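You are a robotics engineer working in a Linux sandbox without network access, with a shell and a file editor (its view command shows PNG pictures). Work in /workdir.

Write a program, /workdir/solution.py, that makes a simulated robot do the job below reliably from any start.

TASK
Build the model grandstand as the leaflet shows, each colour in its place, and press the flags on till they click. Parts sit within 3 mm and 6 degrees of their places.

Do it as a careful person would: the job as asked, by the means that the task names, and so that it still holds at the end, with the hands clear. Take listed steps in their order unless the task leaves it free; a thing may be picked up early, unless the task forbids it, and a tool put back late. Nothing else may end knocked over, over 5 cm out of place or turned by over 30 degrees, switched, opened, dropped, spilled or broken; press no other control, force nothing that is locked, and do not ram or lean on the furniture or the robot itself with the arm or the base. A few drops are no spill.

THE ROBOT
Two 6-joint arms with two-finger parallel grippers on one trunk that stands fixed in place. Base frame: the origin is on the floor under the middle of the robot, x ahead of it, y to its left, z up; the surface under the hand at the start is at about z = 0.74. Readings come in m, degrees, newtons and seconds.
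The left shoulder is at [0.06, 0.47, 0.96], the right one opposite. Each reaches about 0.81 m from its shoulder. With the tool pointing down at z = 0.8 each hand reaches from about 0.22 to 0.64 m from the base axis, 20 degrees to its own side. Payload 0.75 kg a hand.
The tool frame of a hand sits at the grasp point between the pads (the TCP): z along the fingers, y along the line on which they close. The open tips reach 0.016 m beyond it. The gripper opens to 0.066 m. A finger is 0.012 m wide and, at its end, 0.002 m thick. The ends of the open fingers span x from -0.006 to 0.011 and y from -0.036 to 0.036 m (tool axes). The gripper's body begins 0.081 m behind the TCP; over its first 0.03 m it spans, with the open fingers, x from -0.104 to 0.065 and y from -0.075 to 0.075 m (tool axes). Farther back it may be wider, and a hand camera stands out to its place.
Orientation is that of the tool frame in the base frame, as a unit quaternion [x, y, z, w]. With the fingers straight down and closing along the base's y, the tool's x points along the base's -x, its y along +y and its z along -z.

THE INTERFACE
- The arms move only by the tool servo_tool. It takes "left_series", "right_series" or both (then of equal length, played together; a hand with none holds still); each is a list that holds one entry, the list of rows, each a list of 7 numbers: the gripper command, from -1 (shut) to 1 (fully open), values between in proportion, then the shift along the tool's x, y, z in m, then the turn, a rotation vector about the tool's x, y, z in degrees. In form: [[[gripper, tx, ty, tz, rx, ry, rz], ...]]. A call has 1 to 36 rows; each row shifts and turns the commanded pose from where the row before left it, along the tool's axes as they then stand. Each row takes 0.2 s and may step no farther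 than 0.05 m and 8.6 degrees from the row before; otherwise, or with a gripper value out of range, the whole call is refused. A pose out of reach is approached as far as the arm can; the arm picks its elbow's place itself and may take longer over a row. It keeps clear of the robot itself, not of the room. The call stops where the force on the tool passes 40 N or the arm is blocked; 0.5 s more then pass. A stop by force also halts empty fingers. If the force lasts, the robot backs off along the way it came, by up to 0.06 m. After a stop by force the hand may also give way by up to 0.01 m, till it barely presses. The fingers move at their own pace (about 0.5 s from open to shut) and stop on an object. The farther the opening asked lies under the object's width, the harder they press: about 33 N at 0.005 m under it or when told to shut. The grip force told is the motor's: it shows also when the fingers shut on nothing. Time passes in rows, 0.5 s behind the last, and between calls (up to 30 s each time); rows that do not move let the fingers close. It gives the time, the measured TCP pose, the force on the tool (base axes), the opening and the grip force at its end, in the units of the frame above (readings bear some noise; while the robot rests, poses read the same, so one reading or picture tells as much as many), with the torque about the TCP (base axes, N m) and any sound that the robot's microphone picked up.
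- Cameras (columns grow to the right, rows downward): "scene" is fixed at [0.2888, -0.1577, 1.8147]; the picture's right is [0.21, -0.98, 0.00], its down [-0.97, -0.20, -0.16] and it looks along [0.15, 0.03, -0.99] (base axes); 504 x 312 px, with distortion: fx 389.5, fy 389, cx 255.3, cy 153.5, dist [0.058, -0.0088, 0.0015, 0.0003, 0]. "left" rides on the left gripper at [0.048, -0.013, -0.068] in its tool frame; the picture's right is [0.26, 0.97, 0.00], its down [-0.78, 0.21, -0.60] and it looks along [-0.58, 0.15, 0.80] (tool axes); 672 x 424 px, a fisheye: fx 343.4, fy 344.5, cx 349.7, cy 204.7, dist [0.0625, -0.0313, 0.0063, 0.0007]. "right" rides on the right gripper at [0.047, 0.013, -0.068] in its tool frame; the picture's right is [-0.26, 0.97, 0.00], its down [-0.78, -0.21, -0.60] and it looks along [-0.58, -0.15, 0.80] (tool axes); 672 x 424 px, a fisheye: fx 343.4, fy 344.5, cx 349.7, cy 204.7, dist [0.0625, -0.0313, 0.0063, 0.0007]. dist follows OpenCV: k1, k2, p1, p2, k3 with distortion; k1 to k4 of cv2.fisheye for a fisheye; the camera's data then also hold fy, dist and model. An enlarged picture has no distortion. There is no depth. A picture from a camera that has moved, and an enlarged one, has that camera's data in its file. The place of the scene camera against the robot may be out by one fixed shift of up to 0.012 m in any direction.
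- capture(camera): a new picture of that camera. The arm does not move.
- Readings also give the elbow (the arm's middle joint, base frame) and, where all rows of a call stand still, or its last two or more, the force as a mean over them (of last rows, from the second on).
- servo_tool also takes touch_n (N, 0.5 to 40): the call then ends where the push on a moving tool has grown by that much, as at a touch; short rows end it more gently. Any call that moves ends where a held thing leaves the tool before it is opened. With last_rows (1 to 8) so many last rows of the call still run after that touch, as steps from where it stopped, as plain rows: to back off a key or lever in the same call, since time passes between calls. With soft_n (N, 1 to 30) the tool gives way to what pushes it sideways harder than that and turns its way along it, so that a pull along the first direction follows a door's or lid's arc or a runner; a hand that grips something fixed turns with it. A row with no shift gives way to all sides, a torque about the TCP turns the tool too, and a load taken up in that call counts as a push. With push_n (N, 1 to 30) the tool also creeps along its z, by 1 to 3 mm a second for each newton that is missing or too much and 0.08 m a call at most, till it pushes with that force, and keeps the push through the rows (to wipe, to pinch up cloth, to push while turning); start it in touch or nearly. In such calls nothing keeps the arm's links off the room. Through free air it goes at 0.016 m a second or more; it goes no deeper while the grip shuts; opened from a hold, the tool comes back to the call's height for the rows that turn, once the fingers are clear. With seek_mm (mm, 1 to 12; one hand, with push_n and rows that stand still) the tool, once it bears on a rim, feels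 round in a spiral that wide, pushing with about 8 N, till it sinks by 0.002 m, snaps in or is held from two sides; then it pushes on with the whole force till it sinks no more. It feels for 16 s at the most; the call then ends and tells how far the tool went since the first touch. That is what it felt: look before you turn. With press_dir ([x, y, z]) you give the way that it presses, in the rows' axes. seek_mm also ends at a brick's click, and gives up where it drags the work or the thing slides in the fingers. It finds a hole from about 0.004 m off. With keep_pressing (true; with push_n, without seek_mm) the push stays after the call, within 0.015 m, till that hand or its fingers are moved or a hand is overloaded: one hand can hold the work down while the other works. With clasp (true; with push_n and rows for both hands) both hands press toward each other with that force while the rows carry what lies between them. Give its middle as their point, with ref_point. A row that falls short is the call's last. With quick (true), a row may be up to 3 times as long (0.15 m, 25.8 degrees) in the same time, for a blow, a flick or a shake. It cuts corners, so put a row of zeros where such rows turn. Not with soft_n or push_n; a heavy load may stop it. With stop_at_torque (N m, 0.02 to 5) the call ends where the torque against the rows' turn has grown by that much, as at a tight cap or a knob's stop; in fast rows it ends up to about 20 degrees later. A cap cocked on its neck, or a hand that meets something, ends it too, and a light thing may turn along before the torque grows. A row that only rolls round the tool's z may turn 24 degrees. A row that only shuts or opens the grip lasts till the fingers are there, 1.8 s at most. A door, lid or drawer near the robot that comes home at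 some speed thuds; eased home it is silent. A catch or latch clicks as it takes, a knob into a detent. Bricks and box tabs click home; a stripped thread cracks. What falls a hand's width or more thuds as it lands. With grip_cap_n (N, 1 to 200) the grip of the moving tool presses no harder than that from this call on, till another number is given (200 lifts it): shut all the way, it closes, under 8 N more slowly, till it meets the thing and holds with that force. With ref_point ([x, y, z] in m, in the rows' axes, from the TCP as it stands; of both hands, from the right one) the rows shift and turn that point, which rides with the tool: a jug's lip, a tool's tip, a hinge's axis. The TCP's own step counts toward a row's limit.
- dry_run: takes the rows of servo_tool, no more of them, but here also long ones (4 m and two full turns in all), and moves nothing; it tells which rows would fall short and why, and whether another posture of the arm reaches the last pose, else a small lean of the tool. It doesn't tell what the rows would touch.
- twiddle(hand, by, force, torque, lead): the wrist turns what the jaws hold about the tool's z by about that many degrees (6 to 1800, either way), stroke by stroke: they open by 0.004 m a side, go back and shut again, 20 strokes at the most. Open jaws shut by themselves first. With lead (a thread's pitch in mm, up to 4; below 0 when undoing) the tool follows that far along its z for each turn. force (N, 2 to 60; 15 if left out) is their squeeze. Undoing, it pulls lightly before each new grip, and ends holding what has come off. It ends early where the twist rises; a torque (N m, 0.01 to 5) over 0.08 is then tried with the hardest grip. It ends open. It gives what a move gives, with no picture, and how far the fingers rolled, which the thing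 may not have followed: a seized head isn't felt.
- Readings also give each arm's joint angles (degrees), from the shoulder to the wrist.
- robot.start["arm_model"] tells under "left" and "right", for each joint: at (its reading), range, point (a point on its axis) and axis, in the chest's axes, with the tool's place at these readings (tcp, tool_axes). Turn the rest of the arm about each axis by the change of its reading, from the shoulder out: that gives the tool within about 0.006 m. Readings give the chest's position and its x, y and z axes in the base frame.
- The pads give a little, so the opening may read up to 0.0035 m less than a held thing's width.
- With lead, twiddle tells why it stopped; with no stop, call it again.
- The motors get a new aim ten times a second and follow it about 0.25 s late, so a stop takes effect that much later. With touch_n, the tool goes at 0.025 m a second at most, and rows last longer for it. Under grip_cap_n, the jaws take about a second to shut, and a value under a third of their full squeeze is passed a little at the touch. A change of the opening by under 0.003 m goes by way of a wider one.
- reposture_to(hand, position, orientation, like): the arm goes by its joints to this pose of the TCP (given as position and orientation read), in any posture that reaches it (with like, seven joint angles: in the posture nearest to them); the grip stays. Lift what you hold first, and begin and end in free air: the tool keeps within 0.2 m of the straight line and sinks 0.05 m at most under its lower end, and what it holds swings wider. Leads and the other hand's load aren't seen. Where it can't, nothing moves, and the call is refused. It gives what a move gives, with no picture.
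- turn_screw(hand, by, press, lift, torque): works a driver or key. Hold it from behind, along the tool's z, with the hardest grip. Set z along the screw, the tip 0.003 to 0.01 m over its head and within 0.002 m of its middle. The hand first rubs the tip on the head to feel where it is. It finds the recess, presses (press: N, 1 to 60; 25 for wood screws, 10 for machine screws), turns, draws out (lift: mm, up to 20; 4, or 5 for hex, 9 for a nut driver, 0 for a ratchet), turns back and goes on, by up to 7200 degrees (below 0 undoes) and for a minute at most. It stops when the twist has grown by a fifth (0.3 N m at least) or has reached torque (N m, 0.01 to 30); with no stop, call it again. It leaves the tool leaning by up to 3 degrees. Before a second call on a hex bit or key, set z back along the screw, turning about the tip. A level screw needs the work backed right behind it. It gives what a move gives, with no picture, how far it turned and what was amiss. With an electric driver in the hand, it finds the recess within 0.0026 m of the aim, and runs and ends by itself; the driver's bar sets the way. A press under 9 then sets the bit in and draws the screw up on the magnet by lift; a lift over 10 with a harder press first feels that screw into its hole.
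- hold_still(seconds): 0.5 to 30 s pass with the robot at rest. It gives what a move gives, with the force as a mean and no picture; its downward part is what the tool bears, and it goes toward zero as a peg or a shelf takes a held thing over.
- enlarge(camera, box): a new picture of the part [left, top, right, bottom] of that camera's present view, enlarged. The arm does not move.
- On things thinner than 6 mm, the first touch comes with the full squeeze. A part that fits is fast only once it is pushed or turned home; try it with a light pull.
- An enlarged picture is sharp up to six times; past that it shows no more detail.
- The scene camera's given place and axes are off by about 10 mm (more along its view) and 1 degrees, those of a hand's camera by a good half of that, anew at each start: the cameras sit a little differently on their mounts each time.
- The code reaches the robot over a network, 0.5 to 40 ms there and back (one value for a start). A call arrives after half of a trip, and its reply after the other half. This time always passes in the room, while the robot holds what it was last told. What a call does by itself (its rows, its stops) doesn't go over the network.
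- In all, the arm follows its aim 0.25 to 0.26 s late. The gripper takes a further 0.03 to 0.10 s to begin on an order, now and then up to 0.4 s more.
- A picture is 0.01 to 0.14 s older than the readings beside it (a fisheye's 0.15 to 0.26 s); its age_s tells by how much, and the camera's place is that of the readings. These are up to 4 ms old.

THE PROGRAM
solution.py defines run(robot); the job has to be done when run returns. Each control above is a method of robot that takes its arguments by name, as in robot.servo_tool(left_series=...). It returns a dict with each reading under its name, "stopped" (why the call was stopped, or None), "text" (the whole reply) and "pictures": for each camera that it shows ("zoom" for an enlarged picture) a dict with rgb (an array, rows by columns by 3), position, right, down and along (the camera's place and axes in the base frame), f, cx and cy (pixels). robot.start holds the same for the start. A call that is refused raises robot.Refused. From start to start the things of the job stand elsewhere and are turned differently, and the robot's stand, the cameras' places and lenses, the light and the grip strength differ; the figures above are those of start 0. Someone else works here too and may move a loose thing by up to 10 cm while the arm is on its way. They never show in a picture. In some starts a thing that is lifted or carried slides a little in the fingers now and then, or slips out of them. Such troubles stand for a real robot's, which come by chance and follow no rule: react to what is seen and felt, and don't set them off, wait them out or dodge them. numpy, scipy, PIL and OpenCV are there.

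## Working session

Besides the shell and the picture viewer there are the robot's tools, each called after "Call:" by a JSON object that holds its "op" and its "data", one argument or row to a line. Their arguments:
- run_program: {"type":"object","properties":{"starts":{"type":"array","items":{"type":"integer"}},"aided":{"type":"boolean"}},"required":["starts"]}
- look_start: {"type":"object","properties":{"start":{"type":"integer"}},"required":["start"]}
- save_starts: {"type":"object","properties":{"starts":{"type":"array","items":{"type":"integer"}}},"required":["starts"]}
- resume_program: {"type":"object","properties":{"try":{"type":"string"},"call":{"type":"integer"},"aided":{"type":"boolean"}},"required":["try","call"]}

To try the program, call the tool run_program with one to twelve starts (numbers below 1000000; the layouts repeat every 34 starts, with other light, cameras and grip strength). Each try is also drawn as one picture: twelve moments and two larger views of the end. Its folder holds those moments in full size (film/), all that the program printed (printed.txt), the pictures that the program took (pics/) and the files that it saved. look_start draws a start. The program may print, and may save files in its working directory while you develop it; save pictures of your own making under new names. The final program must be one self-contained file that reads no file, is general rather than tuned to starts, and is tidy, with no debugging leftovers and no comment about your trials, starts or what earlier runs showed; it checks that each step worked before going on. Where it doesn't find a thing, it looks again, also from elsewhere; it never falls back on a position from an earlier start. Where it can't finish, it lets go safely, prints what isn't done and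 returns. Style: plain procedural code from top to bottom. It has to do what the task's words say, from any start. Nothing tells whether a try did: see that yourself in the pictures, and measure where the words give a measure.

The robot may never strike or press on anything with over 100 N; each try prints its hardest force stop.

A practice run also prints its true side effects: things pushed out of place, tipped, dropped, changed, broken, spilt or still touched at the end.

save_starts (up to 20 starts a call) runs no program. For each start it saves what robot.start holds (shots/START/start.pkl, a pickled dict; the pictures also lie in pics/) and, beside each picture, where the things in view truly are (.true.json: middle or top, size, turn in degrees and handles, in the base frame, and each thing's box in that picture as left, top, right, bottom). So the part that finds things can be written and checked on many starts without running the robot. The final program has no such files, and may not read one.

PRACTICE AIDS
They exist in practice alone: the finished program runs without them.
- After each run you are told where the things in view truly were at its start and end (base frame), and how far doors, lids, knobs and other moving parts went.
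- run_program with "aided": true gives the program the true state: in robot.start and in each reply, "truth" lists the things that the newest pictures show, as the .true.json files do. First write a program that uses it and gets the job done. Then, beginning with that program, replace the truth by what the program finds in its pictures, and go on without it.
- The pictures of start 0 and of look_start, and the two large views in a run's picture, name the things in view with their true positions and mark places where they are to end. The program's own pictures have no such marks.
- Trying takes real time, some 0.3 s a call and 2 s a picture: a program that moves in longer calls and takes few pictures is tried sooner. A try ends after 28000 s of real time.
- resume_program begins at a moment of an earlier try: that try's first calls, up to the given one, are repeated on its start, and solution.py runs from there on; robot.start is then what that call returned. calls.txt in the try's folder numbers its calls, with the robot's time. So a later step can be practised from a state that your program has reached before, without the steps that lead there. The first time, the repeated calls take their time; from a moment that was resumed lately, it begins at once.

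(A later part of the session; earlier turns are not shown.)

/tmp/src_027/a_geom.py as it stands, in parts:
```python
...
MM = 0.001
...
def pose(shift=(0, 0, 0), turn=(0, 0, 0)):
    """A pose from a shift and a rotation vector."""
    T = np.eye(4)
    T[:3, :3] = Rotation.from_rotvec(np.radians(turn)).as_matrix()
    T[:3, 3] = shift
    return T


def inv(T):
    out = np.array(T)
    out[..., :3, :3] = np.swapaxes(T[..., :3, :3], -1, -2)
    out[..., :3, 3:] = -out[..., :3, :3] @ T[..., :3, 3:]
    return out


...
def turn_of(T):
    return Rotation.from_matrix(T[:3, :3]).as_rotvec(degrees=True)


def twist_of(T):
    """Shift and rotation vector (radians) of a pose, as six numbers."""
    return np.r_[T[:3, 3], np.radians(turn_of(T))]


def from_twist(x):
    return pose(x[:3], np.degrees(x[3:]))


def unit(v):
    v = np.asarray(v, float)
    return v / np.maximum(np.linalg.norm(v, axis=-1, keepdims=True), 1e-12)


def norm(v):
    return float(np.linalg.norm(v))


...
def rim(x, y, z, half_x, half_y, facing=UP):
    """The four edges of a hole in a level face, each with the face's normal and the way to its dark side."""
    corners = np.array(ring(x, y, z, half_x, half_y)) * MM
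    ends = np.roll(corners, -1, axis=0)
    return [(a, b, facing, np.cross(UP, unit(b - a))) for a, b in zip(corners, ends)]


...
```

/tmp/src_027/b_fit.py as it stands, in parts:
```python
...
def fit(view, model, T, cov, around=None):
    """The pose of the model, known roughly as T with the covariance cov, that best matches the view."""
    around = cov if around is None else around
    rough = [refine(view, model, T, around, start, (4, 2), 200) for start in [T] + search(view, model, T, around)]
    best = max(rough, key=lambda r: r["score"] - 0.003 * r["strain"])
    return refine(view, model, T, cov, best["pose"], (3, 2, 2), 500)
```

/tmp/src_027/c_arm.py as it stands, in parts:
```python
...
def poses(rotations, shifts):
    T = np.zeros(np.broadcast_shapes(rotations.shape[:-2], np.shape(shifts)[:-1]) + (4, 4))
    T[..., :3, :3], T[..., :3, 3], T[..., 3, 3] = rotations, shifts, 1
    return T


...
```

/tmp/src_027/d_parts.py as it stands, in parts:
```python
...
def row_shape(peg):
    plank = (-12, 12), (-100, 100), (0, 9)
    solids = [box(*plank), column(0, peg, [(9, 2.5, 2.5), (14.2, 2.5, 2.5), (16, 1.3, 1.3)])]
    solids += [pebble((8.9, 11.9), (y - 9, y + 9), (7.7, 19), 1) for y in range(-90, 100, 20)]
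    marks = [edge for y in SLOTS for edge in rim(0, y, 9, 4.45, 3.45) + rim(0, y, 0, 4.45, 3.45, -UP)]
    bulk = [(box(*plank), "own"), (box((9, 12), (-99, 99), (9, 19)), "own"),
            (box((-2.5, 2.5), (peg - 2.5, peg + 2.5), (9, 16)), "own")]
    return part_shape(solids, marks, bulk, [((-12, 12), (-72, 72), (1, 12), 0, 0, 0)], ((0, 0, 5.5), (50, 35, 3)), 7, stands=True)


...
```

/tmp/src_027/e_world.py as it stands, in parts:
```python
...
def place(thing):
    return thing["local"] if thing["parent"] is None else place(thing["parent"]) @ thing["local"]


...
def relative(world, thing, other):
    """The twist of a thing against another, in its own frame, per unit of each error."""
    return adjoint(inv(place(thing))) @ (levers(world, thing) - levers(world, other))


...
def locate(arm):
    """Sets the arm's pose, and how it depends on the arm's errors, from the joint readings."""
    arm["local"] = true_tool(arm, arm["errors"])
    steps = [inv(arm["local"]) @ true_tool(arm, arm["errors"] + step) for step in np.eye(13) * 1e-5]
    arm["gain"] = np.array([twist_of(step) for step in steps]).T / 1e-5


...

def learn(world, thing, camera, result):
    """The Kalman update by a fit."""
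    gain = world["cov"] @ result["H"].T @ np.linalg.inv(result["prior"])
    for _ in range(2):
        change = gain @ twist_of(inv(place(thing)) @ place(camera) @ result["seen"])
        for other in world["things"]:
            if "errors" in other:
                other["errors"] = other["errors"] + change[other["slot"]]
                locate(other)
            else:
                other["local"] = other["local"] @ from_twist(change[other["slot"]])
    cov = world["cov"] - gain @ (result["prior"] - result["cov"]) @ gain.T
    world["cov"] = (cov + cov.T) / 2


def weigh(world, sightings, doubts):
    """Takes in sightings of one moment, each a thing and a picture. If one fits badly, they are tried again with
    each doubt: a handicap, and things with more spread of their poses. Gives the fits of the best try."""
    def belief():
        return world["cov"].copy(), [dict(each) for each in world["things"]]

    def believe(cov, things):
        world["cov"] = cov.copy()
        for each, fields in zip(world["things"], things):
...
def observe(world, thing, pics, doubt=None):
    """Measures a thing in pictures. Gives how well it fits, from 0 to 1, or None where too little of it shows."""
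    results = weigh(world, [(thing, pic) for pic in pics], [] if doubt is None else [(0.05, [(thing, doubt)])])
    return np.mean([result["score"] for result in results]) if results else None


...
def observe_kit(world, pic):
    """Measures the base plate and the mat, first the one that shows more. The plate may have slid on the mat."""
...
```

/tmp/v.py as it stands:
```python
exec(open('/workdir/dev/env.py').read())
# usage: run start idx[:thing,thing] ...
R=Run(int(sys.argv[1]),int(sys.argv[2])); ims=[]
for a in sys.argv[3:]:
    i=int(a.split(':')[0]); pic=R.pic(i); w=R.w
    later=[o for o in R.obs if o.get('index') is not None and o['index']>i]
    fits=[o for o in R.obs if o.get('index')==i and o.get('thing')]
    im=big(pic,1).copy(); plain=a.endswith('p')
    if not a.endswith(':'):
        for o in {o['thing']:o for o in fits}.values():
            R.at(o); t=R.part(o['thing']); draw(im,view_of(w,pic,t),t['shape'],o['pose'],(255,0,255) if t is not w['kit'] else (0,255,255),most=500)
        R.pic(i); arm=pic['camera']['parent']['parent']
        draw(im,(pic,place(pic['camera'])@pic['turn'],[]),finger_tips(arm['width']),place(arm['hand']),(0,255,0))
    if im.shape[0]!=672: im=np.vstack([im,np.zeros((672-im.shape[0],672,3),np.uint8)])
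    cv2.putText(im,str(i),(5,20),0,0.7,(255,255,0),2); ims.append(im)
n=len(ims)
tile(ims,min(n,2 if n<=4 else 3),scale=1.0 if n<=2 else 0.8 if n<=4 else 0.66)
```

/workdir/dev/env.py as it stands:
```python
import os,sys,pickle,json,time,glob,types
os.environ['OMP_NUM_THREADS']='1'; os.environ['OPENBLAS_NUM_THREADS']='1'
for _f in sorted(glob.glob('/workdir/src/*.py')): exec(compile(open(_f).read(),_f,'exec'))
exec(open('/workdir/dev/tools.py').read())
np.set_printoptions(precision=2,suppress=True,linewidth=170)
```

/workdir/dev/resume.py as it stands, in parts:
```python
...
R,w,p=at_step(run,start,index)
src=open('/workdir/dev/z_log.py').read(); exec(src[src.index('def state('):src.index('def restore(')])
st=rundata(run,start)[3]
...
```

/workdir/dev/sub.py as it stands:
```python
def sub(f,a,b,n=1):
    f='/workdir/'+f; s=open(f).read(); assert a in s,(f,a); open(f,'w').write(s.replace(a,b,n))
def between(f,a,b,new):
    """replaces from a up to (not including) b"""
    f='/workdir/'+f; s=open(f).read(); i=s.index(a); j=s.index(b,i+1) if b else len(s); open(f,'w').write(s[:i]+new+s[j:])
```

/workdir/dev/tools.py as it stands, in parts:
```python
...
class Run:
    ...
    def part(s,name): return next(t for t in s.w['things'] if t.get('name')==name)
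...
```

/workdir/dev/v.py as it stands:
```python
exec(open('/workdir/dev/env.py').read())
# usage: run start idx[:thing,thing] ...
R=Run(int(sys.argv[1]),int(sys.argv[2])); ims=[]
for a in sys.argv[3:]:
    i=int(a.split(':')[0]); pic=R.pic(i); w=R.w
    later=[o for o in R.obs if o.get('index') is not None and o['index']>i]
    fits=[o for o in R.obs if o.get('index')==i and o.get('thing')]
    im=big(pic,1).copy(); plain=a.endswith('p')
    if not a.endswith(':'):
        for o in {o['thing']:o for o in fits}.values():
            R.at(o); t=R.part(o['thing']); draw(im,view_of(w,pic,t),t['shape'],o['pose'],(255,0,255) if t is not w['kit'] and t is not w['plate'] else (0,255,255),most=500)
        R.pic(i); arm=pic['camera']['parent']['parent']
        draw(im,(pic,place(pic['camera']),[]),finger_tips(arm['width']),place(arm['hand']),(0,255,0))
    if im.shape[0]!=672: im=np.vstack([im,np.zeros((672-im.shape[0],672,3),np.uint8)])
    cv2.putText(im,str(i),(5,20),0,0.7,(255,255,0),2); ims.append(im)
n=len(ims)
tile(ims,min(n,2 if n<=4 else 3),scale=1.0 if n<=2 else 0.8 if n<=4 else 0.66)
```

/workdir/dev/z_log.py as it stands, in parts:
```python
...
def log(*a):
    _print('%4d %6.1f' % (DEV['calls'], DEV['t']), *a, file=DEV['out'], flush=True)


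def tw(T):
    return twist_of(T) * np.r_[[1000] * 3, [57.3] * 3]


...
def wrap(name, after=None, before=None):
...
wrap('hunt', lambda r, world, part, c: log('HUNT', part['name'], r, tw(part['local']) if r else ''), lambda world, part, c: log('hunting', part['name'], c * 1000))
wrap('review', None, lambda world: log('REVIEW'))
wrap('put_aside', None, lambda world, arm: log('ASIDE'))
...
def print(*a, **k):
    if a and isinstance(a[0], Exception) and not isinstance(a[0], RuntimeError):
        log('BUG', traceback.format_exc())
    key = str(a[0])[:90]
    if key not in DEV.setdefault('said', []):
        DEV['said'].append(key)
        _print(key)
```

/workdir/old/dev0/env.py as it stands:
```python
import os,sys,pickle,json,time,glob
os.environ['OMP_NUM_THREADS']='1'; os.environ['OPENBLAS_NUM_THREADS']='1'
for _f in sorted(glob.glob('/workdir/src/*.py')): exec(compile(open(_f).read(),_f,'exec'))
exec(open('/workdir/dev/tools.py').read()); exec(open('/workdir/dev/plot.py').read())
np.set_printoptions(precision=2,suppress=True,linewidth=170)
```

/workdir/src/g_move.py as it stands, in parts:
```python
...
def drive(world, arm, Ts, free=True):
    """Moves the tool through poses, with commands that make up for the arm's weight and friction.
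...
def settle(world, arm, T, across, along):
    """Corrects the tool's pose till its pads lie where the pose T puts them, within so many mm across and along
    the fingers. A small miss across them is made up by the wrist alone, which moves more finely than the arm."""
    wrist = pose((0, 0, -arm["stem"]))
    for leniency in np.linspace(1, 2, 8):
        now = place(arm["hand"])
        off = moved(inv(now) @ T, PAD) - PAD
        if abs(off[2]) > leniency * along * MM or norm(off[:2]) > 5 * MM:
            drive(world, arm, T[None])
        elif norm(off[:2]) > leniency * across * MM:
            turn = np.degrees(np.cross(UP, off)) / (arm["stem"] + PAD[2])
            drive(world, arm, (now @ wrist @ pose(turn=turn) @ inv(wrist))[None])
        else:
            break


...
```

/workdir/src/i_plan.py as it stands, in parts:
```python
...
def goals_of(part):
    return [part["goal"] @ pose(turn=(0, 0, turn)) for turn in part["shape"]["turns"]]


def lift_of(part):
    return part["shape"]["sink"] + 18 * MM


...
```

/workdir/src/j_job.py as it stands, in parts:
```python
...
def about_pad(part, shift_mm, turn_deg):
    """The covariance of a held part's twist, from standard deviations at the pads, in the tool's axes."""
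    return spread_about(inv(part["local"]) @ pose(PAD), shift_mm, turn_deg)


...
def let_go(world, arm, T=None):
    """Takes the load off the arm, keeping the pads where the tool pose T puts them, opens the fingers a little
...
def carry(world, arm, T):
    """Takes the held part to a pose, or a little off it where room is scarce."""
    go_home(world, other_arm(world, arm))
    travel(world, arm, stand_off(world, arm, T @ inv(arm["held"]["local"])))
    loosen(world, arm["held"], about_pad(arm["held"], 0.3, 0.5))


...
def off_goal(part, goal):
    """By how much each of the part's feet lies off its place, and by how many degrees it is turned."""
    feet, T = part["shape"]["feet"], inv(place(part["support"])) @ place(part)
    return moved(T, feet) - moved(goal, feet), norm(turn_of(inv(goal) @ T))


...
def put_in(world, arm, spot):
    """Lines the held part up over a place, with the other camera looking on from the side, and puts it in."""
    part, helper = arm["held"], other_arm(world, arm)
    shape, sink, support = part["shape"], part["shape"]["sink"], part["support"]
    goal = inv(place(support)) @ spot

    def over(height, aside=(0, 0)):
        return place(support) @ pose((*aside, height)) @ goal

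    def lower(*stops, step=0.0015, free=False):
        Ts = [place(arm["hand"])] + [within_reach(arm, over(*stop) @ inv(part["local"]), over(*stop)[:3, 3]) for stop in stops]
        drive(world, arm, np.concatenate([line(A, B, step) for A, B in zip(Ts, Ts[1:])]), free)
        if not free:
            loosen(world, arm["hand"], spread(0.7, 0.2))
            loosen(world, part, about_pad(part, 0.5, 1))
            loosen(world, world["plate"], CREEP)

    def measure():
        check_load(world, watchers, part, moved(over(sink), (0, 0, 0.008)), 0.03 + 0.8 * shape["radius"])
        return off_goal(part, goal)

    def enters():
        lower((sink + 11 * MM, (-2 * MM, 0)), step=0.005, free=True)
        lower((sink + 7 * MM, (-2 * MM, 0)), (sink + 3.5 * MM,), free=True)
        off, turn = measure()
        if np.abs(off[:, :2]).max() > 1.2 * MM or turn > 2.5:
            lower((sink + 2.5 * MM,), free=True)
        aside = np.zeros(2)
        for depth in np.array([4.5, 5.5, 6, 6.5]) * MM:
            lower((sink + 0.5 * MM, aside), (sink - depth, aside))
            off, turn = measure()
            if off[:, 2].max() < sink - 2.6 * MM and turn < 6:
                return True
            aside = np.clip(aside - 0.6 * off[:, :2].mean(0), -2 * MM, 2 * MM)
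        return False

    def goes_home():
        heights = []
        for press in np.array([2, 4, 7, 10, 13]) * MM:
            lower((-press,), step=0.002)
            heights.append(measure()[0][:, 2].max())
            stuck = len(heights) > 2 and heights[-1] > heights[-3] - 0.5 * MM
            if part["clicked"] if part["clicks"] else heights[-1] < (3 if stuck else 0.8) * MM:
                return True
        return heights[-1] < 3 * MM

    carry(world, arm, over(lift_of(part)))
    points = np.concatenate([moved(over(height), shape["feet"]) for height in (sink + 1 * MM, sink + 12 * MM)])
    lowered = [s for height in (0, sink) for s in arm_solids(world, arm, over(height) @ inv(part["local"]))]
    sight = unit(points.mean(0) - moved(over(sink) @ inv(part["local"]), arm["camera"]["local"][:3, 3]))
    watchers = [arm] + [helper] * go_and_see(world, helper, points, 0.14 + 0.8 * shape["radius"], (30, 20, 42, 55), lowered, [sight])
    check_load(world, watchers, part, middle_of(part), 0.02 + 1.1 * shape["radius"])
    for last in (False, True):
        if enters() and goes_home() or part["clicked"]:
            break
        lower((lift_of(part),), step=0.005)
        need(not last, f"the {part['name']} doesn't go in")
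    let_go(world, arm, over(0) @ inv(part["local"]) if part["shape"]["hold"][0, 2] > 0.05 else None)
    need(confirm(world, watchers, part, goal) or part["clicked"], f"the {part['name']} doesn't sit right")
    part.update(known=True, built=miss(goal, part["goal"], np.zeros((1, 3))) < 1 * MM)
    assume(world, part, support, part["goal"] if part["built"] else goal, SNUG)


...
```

View /tmp/m.png

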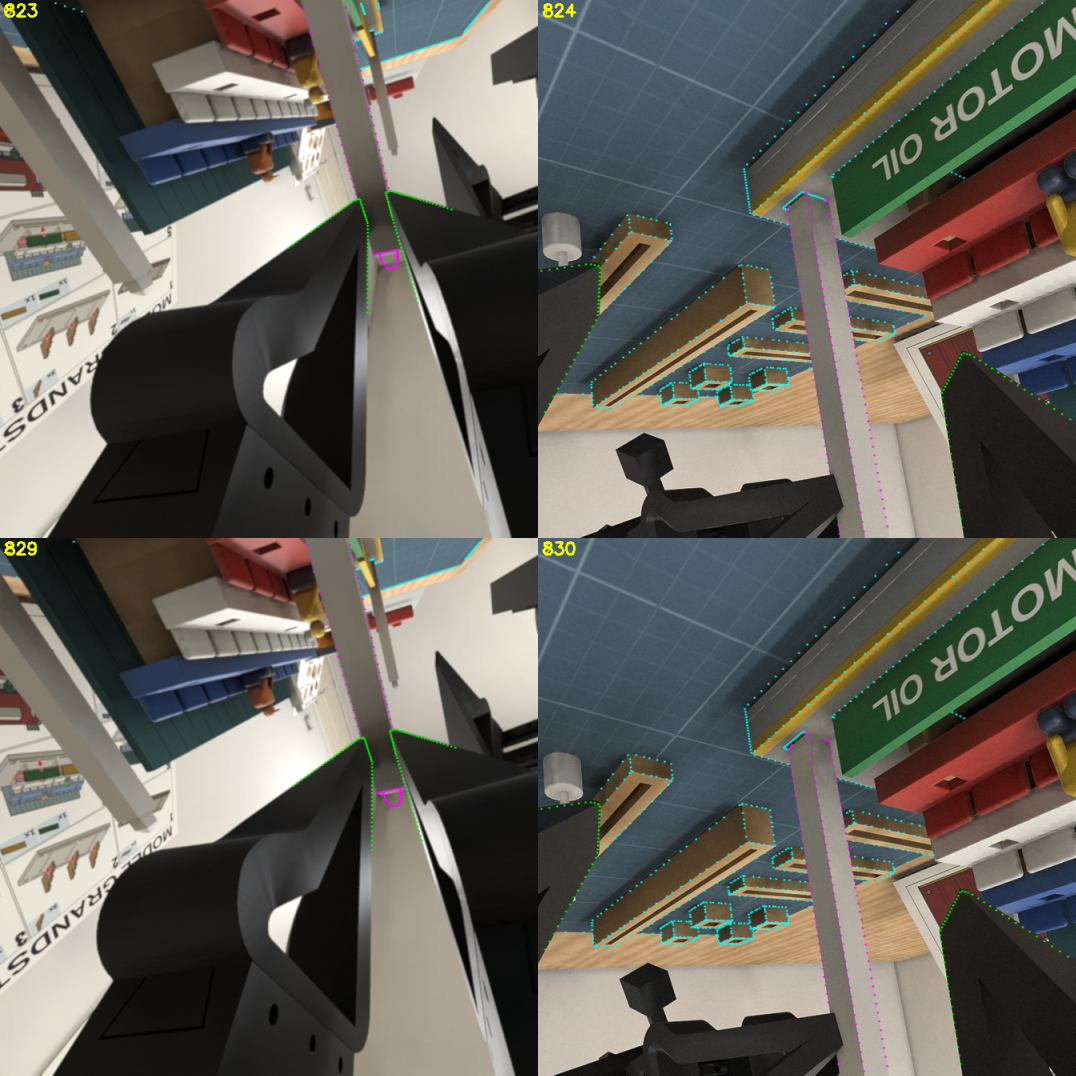

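```bash
cd /workdir && cat > /tmp/e4.py <<'EOF'
exec(open('/workdir/dev/sub.py').read())
between('src/e_world.py','def learn(','def weigh(','''def correct(world, change):
    """Takes a change of all the errors into the poses."""
    for thing in world["things"]:
        if "errors" in thing:
            thing["errors"] = thing["errors"] + change[thing["slot"]]
            locate(thing)
        else:
            thing["local"] = thing["local"] @ from_twist(change[thing["slot"]])


def learn(world, thing, camera, result):
    """The Kalman update by a fit."""
    gain = world["cov"] @ result["H"].T @ np.linalg.inv(result["prior"])
    for _ in range(2):
        correct(world, gain @ twist_of(inv(place(thing)) @ place(camera) @ result["seen"]))
    cov = world["cov"] - gain @ (result["prior"] - result["cov"]) @ gain.T
    world["cov"] = (cov + cov.T) / 2


def learn_height(world, part, point, rise):
    """The Kalman update by a touch, which shows a point of the part to lie so much higher over its support."""
    up = place(part)[2, :3]
    h = np.r_[up, np.cross(point, up)] @ relative(world, part, part["support"])
    gain = world["cov"] @ h / (h @ world["cov"] @ h + (0.15 * MM) ** 2)
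    correct(world, gain * rise)
    world["cov"] = world["cov"] - np.outer(gain, h @ world["cov"])


''')
between('src/j_job.py','            if off[:, 2].max() < sink - 2.6 * MM and turn < 6:','    carry(world, arm, over(lift_of(part)))','''            if off[:, 2].max() < sink - 2.6 * MM and turn < 6:
                return True
            aside = np.clip(aside - 0.6 * off[:, :2].mean(0), -2 * MM, 2 * MM)
            to_rim = sink - 0.2 * MM - off[:, 2]
            foot = np.abs(to_rim).argmin()
            if to_rim.min() * to_rim.max() > 0 and -3.5 * MM < to_rim[foot] < depth - 3.2 * MM:
                learn_height(world, part, shape["feet"][foot], to_rim[foot])
        return False

    def goes_home():
        height = off_goal(part, goal)[0][:, 2].max()
        for press in np.array([2, 4, 7, 10, 13] if part["clicks"] else [2, 4, 6]) * MM:
            lower((-press,), step=0.002)
            before, height = height, measure()[0][:, 2].max()
            if part["clicked"] if part["clicks"] else height < 0.8 * MM or before - 0.5 * MM < height < sink / 2:
                return True
        return height < sink / 2

''')
sub('src/j_job.py','''    """Lines the held part up over a place, with the other camera looking on from the side, and puts it in."""''','''    """Lines the held part up over a place, with the other camera looking on from the side, and puts it in.
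    While it doesn't enter, it is known to stand on the rim. A loose fit that sticks well inside is left to drop."""''')
sub('src/j_job.py','''    let_go(world, arm, over(0) @ inv(part["local"]) if part["shape"]["hold"][0, 2] > 0.05 else None)''','''    upright = over(off_goal(part, goal)[0][:, 2].mean()) @ inv(part["local"])
    let_go(world, arm, upright if shape["hold"][0, 2] > 0.05 else None)''')
sub('src/g_move.py','''            drive(world, arm, T[None])
''','''            drive(world, arm, T[None], not arm["held"])
''')
sub('src/g_move.py','''            drive(world, arm, (now @ wrist @ pose(turn=turn) @ inv(wrist))[None])''','''            drive(world, arm, (now @ wrist @ pose(turn=turn) @ inv(wrist))[None], not arm["held"])''')
sub('src/d_parts.py','''(-72, 72), (1, 12), 0, 0, 0)], ((0, 0, 5.5), (50, 35, 3))''','''(-72, 72), (2.5, 13), 0, 0, 0)], ((0, 0, 6.5), (50, 35, 3))''')
sub('dev/z_log.py',"wrap('review',","wrap('learn_height', lambda r, world, part, point, rise: log('   RIM', part['name'], '%.1f' % (rise * 1000), tw(inv(part['goal']) @ inv(place(part['support'])) @ place(part))))\nwrap('review',")
EOF
python /tmp/e4.py; cat > /tmp/t1.py <<'EOF'
exec(open('/workdir/dev/env.py').read())
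for run,s,idx,name in ((27,35,(464,467,470,482,485),'back left post'),(26,15,(823,826,829,837),'front right post')):
    R=Run(run,s); p=R.part(name); w=R.w
    for i in idx:
        pics=[R.pic(i),R.pic(i+1)]; R.pic(i)
        for pic in pics: observe_kit(w,pic)
        observe(w,p,pics,about_pad(p,4,8))
        T=inv(place(p['support']))@place(p); goal=min(goals_of(p),key=lambda g:norm(turn_of(inv(g)@T)))
        off=off_goal(p,goal)[0]; to=p['shape']['sink']-0.2*MM-off[:,2]; k=np.abs(to).argmin()
        learn_height(w,p,p['shape']['feet'][k],to[k])
        sight=unit(place(p)[:3,3]-place(pics[1]['camera'])[:3,3])
        print(i,off.mean(0)*1000,'->',off_goal(p,goal)[0].mean(0)*1000,'sight',sight)
EOF
python /tmp/t1.py;  W=190 dev/lg.sh 27 41 755 800 'base plate\| kit \|roof' | head -70
```

```text
464 [-1.03  0.72 13.68] -> [-1.02 -1.61 12.14] sight [-0.01 -0.85 -0.53]
467 [-0.88  1.16 13.69] -> [-0.9  -1.23 12.15] sight [-0.01 -0.85 -0.53]
470 [-0.74  1.18 13.61] -> [-0.74 -1.23 12.02] sight [-0.01 -0.85 -0.53]
482 [-0.38 -0.14 14.04] -> [-0.4  -3.07 12.27] sight [-0.01 -0.85 -0.52]
485 [-1.1  -0.9  14.18] -> [-1.16 -4.01 12.31] sight [-0.02 -0.85 -0.52]
823 [ 1.37  0.06 10.55] -> [ 0.79  0.64 11.51] sight [ 0.61 -0.61 -0.51]
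826 [-1.04  0.17 10.56] -> [-1.64  0.78 11.56] sight [ 0.6  -0.61 -0.52]
829 [ 1.04  0.54 10.88] -> [ 0.33  1.25 11.66] sight [ 0.61 -0.61 -0.51]
837 [ 0.53 -0.34 11.12] -> [-0.02  0.23 11.7 ] sight [ 0.61 -0.61 -0.51]
 755 1166.3 STEP left flag
 755 1166.3 PLAN left flag right 4.2 pad [0. 0. 10.] w 13.0 tilt 30 az -85 build 
 756 1172.7 drive l 23 free miss [-0.23 -1.51 1.95] 0.51 F [6.6 -2.3 1.4] w 36.1
 757 1173.6 fingers r 33.0 -> 32.7
 758 1178.8 drive r 21 free miss [5.22 2.27 -2.3] 0.47 F [0.6 1.1 4.1] w 32.7
 759 1178.8 fit 759 R left flag score 0.67 n 171 strain 2.8 d [-0.26 -1.38 1.1 0.19 0.06 0.01] sd [0.1 0.17 0.7 0.21 0.12 0.27]
 760 1178.8 fit 760 R left flag score 0.64 n 172 strain 3.0 d [0.06 -0.11 -0.19 -0.17 0.02 -0.05] sd [0.06 0.11 0.52 0.13 0.08 0.26]
 761 1180.1 drive r 1 free miss [2.5 0.74 0.71] 0.43 F [4.8 3.4 -5.7] w 32.7
 762 1181.3 drive r 1 free miss [1.05 0.83 -0.46] 0.34 F [1.7 2. -4.3] w 32.7
 763 1184.4 drive r 11 free miss [3.16 0.83 -0.39] 0.54 F [1.5 1.9 4.6] w 32.7
 764 1184.4 fit 764 R left flag score 0.40 n 143 strain 0.6 d [-0.34 0.21 -0.82 -0.15 0.02 -0.02] sd [0.08 0.06 0.53 0.12 0.15 0.29]
 765 1185.6 drive r 1 free miss [2.54 1.09 0.28] 0.43 F [2.2 2.7 -0.1] w 32.7
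 766 1186.8 drive r 1 free miss [0.67 0.05 -0.21] 0.25 F [-1.3 -1.5 -5.] w 32.7
 767 1187.7 fingers r 0.0 -> 11.4
 768 1189.8 drive r 6 CONTACT miss [1.23 0.86 0.07] 0.50 F [4.5 2.9 -6.6] w 11.4
 769 1189.8 fit 769 R left flag score 0.31 n 132 strain 11.0 d [-0.28 3.41 0.48 1.23 1.11 0.6] sd [0.19 0.1 0.61 0.2 0.26 0.55]
 769 1189.8 fit 769 R left flag score 0.51 n 97 strain 2.7 d [-1.94 4.45 0.6 5.59 9.06 -4.72] sd [0.12 0.08 0.64 0.17 0.24 0.49]
 769 1189.8 NO PAINT left flag
 770 1189.8 fit 770 R left flag score 0.49 n 97 strain 0.0 d [0. -0.01 0. -0.01 -0. -0.] sd [0.09 0.06 0.45 0.14 0.17 0.35]
 770 1189.8 fit 770 R left flag score 0.49 n 97 strain 0.0 d [0. -0.01 -0. -0.01 0.01 -0.04] sd [0.12 0.08 0.64 0.24 0.25 0.5]
 770 1189.8 NO PAINT left flag
 770 1189.8 TROUBLE the left flag has shifted in the fingers
 771 1191.1 STEP left flag
 771 1191.1 PLAN left flag right 2.3 pad [0.69 -3.7 10.4] w 13.0 tilt 29 az -86 build 
 773 1201.7 drive r 45 free miss [-4.17 1.01 10.03] 1.24 F [-11.2 -14.1 -2.2] w 11.4
 774 1206.4 drive l 17 free miss [-0.34 -1.51 -0.05] 0.77 F [-6.2 2. 3.7] w 36.1
 775 1207.3 fingers l 66.0 -> 66.1
 777 1207.3 fit 776 R left flag score 0.45 n 99 strain 0.2 d [0.1 -0.01 0.02 0.06 -0.12 -0.15] sd [0.1 0.07 0.4 0.16 0.18 0.41]
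 777 1207.3 fit 777 L left flag score 0.41 n 159 strain 0.5 d [0.05 0.11 0.11 -0.02 0.1 -0.15] sd [0.14 0.45 0.1 0.19 0.16 0.25]
 777 1207.3 fit 776 R left flag score 0.45 n 97 strain 0.0 d [0.08 -0.01 -0.04 0.11 0.1 -1.26] sd [0.12 0.07 0.59 0.18 0.29 0.7]
 777 1207.3 fit 777 L left flag score 0.41 n 167 strain 0.2 d [-0.01 0.11 0.19 -0.01 0.08 -0.2] sd [0.16 0.42 0.09 0.19 0.19 0.28]
 777 1207.3 fit 777 L left flag score 0.77 n 122 strain 3.2 d [2.22 -0.66 0.12 6.27 -8.83 8.33] sd [0.07 0.8 0.07 0.85 0.11 0.15]
 777 1207.3 fit 776 R left flag score 0.20 n 203 strain 4.4 d [-0.32 1.4 0.15 0.24 -0.02 0.09] sd [0.1 0.15 0.2 0.35 0.14 0.17]
 778 1209.7 drive r 4 free miss [-5.2 -1.34 -9.09] 1.30 F [11.4 13.1 1.3] w 11.4
 779 1212.2 drive r 8 free miss [-2.97 -1.24 1.86] 0.47 F [1.6 2. 1.7] w 11.4
 781 1212.2 fit 780 R left flag score 0.44 n 97 strain 0.2 d [-0.04 -0.01 -0.02 0. 0.05 -0.01] sd [0.07 0.05 0.17 0.11 0.12 0.24]
 781 1212.2 fit 781 L left flag score 0.39 n 160 strain 2.3 d [-0.01 -0. 0.31 -0.06 -0.01 -0.01] sd [0.1 0.24 0.1 0.19 0.13 0.2]
 781 1212.2 fit 780 R left flag score 0.46 n 98 strain 0.0 d [-0.21 -0.04 -0.31 -0.07 0.66 -0.72] sd [0.1 0.06 0.52 0.16 0.19 0.67]
 781 1212.2 fit 781 L left flag score 0.36 n 172 strain 0.1 d [-0.01 0.01 -0.11 0. 0.01 -0.14] sd [0.12 0.25 0.1 0.21 0.17 0.29]
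 781 1212.2 fit 781 L left flag score 0.79 n 149 strain 4.0 d [3.09 -5.08 -1.24 -2.94 -9.69 7.04] sd [0.08 0.36 0.13 0.43 0.14 0.17]
 781 1212.2 fit 780 R left flag score 0.19 n 138 strain 0.2 d [0. -0.11 -0.06 0.07 0.03 -0.01] sd [0.11 0.1 0.15 0.18 0.14 0.18]
 781 1212.2 off left flag [0.37 -6.13 13.62 -2.92 -9.89 7.51]
 783 1224.0 drive r 49 free miss [-4.81 0.49 4.18] 1.13 F [4.9 5.1 2.3] w 11.4
 784 1227.0 drive r 10 CONTACT miss [-3.1 -0.66 2.9] 0.31 F [0.8 1.1 4.3] w 11.4
 786 1227.0 fit 785 R left flag score 0.20 n 152 strain 5.0 d [0.09 0.35 0.01 -1.92 -0.75 -0.05] sd [0.28 0.19 0.35 0.25 0.33 0.47]
 786 1227.0 fit 786 L left flag score 0.55 n 156 strain 4.1 d [1.1 0.24 0.24 -0.06 -0.78 0.12] sd [0.14 0.47 0.18 0.62 0.2 0.88]
 786 1227.0 fit 785 R left flag score 0.57 n 81 strain 4.6 d [-3.32 5.18 1.76 3.09 14. 0.96] sd [0.09 0.06 0.56 0.17 0.19 1.15]
 786 1227.0 fit 786 L left flag score 0.33 n 170 strain 0.3 d [-0.03 -0.03 0.24 0.02 -0.07 0.04] sd [0.12 0.25 0.09 0.23 0.16 0.4]
 786 1227.0 fit 786 L left flag score 0.75 n 145 strain 2.0 d [0.45 2.4 0.83 -0.53 -0.58 10.2] sd [0.08 0.61 0.2 0.47 0.13 0.17]
 786 1227.0 fit 785 R left flag score 0.32 n 148 strain 12.3 d [-0.21 2.3 0.84 0.84 0.2 -0.01] sd [0.09 0.08 0.15 0.17 0.13 0.18]
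 786 1227.0 off left flag [-3.07 1.83 8.28 -0.46 -0.63 10.54]
 788 1238.0 drive r 45 CONTACT miss [-2.23 4.58 4.69] 0.85 F [7.6 8.7 8.8] w 11.4
 790 1238.0 fit 789 R left flag score 0.48 n 127 strain 16.4 d [-0.26 2.96 0.85 3.61 0.06 -0.18] sd [0.11 0.07 0.33 0.12 0.17 0.51]
 790 1238.0 fit 790 L left flag score 0.31 n 154 strain 4.4 d [0.51 0. 0.02 0.03 0.51 0.04] sd [0.12 0.29 0.12 0.25 0.14 0.4]
 790 1238.0 fit 789 R left flag score 0.60 n 69 strain 3.3 d [-3.09 2.49 1.14 0.95 13.45 -2.97] sd [0.12 0.07 0.65 0.15 0.23 1.05]
 790 1238.0 fit 790 L left flag score 0.30 n 166 strain 0.3 d [-0.14 -0.04 -0.01 0.03 -0.09 -0.06] sd [0.15 0.26 0.09 0.25 0.19 1.02]
 790 1238.0 fit 790 L left flag score 0.80 n 156 strain 3.2 d [1.86 4.36 1.54 0.12 -0.75 10.73] sd [0.05 0.33 0.08 0.63 0.11 0.29]
 790 1238.0 fit 789 R left flag score 0.30 n 104 strain 4.7 d [0.41 -0.13 -0.32 0.95 0.38 0.11] sd [0.11 0.1 0.16 0.16 0.13 0.3]
 790 1238.0 off left flag [-0.77 5.33 9.85 0.82 -0.73 11.54]
 792 1250.0 drive r 50 CONTACT miss [-1.96 1.41 2.19] 0.67 F [1.5 1.6 3.4] w 11.4
 794 1250.0 fit 793 R left flag score 0.28 n 90 strain 4.4 d [0.38 -0.28 -0.3 1.41 1.26 -0.14] sd [0.21 0.13 0.5 0.17 0.25 0.71]
 794 1250.0 fit 794 L left flag score 0.63 n 179 strain 24.7 d [-2.59 -0.88 -0.4 0.57 -0.52 0.27] sd [0.1 0.36 0.12 0.63 0.18 0.81]
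 794 1250.0 fit 793 R left flag score 0.62 n 74 strain 2.4 d [-4.56 -1.3 -0.66 2.26 10.33 2.35] sd [0.09 0.08 0.51 0.17 0.22 1.3]
 794 1250.0 fit 794 L left flag score 0.37 n 145 strain 0.2 d [-0.05 -0.04 0.1 0.02 -0.08 0.03] sd [0.13 0.28 0.1 0.19 0.18 1.18]
 794 1250.0 fit 794 L left flag score 0.76 n 143 strain 0.9 d [-2.51 -0.97 -0.5 1.2 -0.47 5.39] sd [0.07 0.34 0.09 0.69 0.14 1.71]
 794 1250.0 fit 793 R left flag score 0.60 n 113 strain 13.2 d [0.16 -0.05 -0.25 2.38 0.27 -0.74] sd [0.08 0.08 0.14 0.12 0.12 1.19]
 794 1250.0 off left flag [-0.31 0.45 4.27 3.42 0.1 4.81]
 795 1254.8 drive r 17 CONTACT miss [-0.54 0.45 3.13] 0.53 F [-11.5 -16.7 -1.] w 11.4
 797 1254.8 fit 796 R left flag score 0.61 n 116 strain 0.2 d [-0.05 0.01 0.13 0.06 0.15 -0.49] sd [0.11 0.08 0.39 0.11 0.18 1.05]
 797 1254.8 fit 797 L left flag score 0.68 n 159 strain 1.5 d [-0.3 0.12 0.16 0.04 -0.02 0.04] sd [0.07 0.19 0.08 0.15 0.1 0.84]
```

```bash
cd /workdir && python dev/v.py 27 41 760 764 769 769: 776 777
```

```text
(no output)
```

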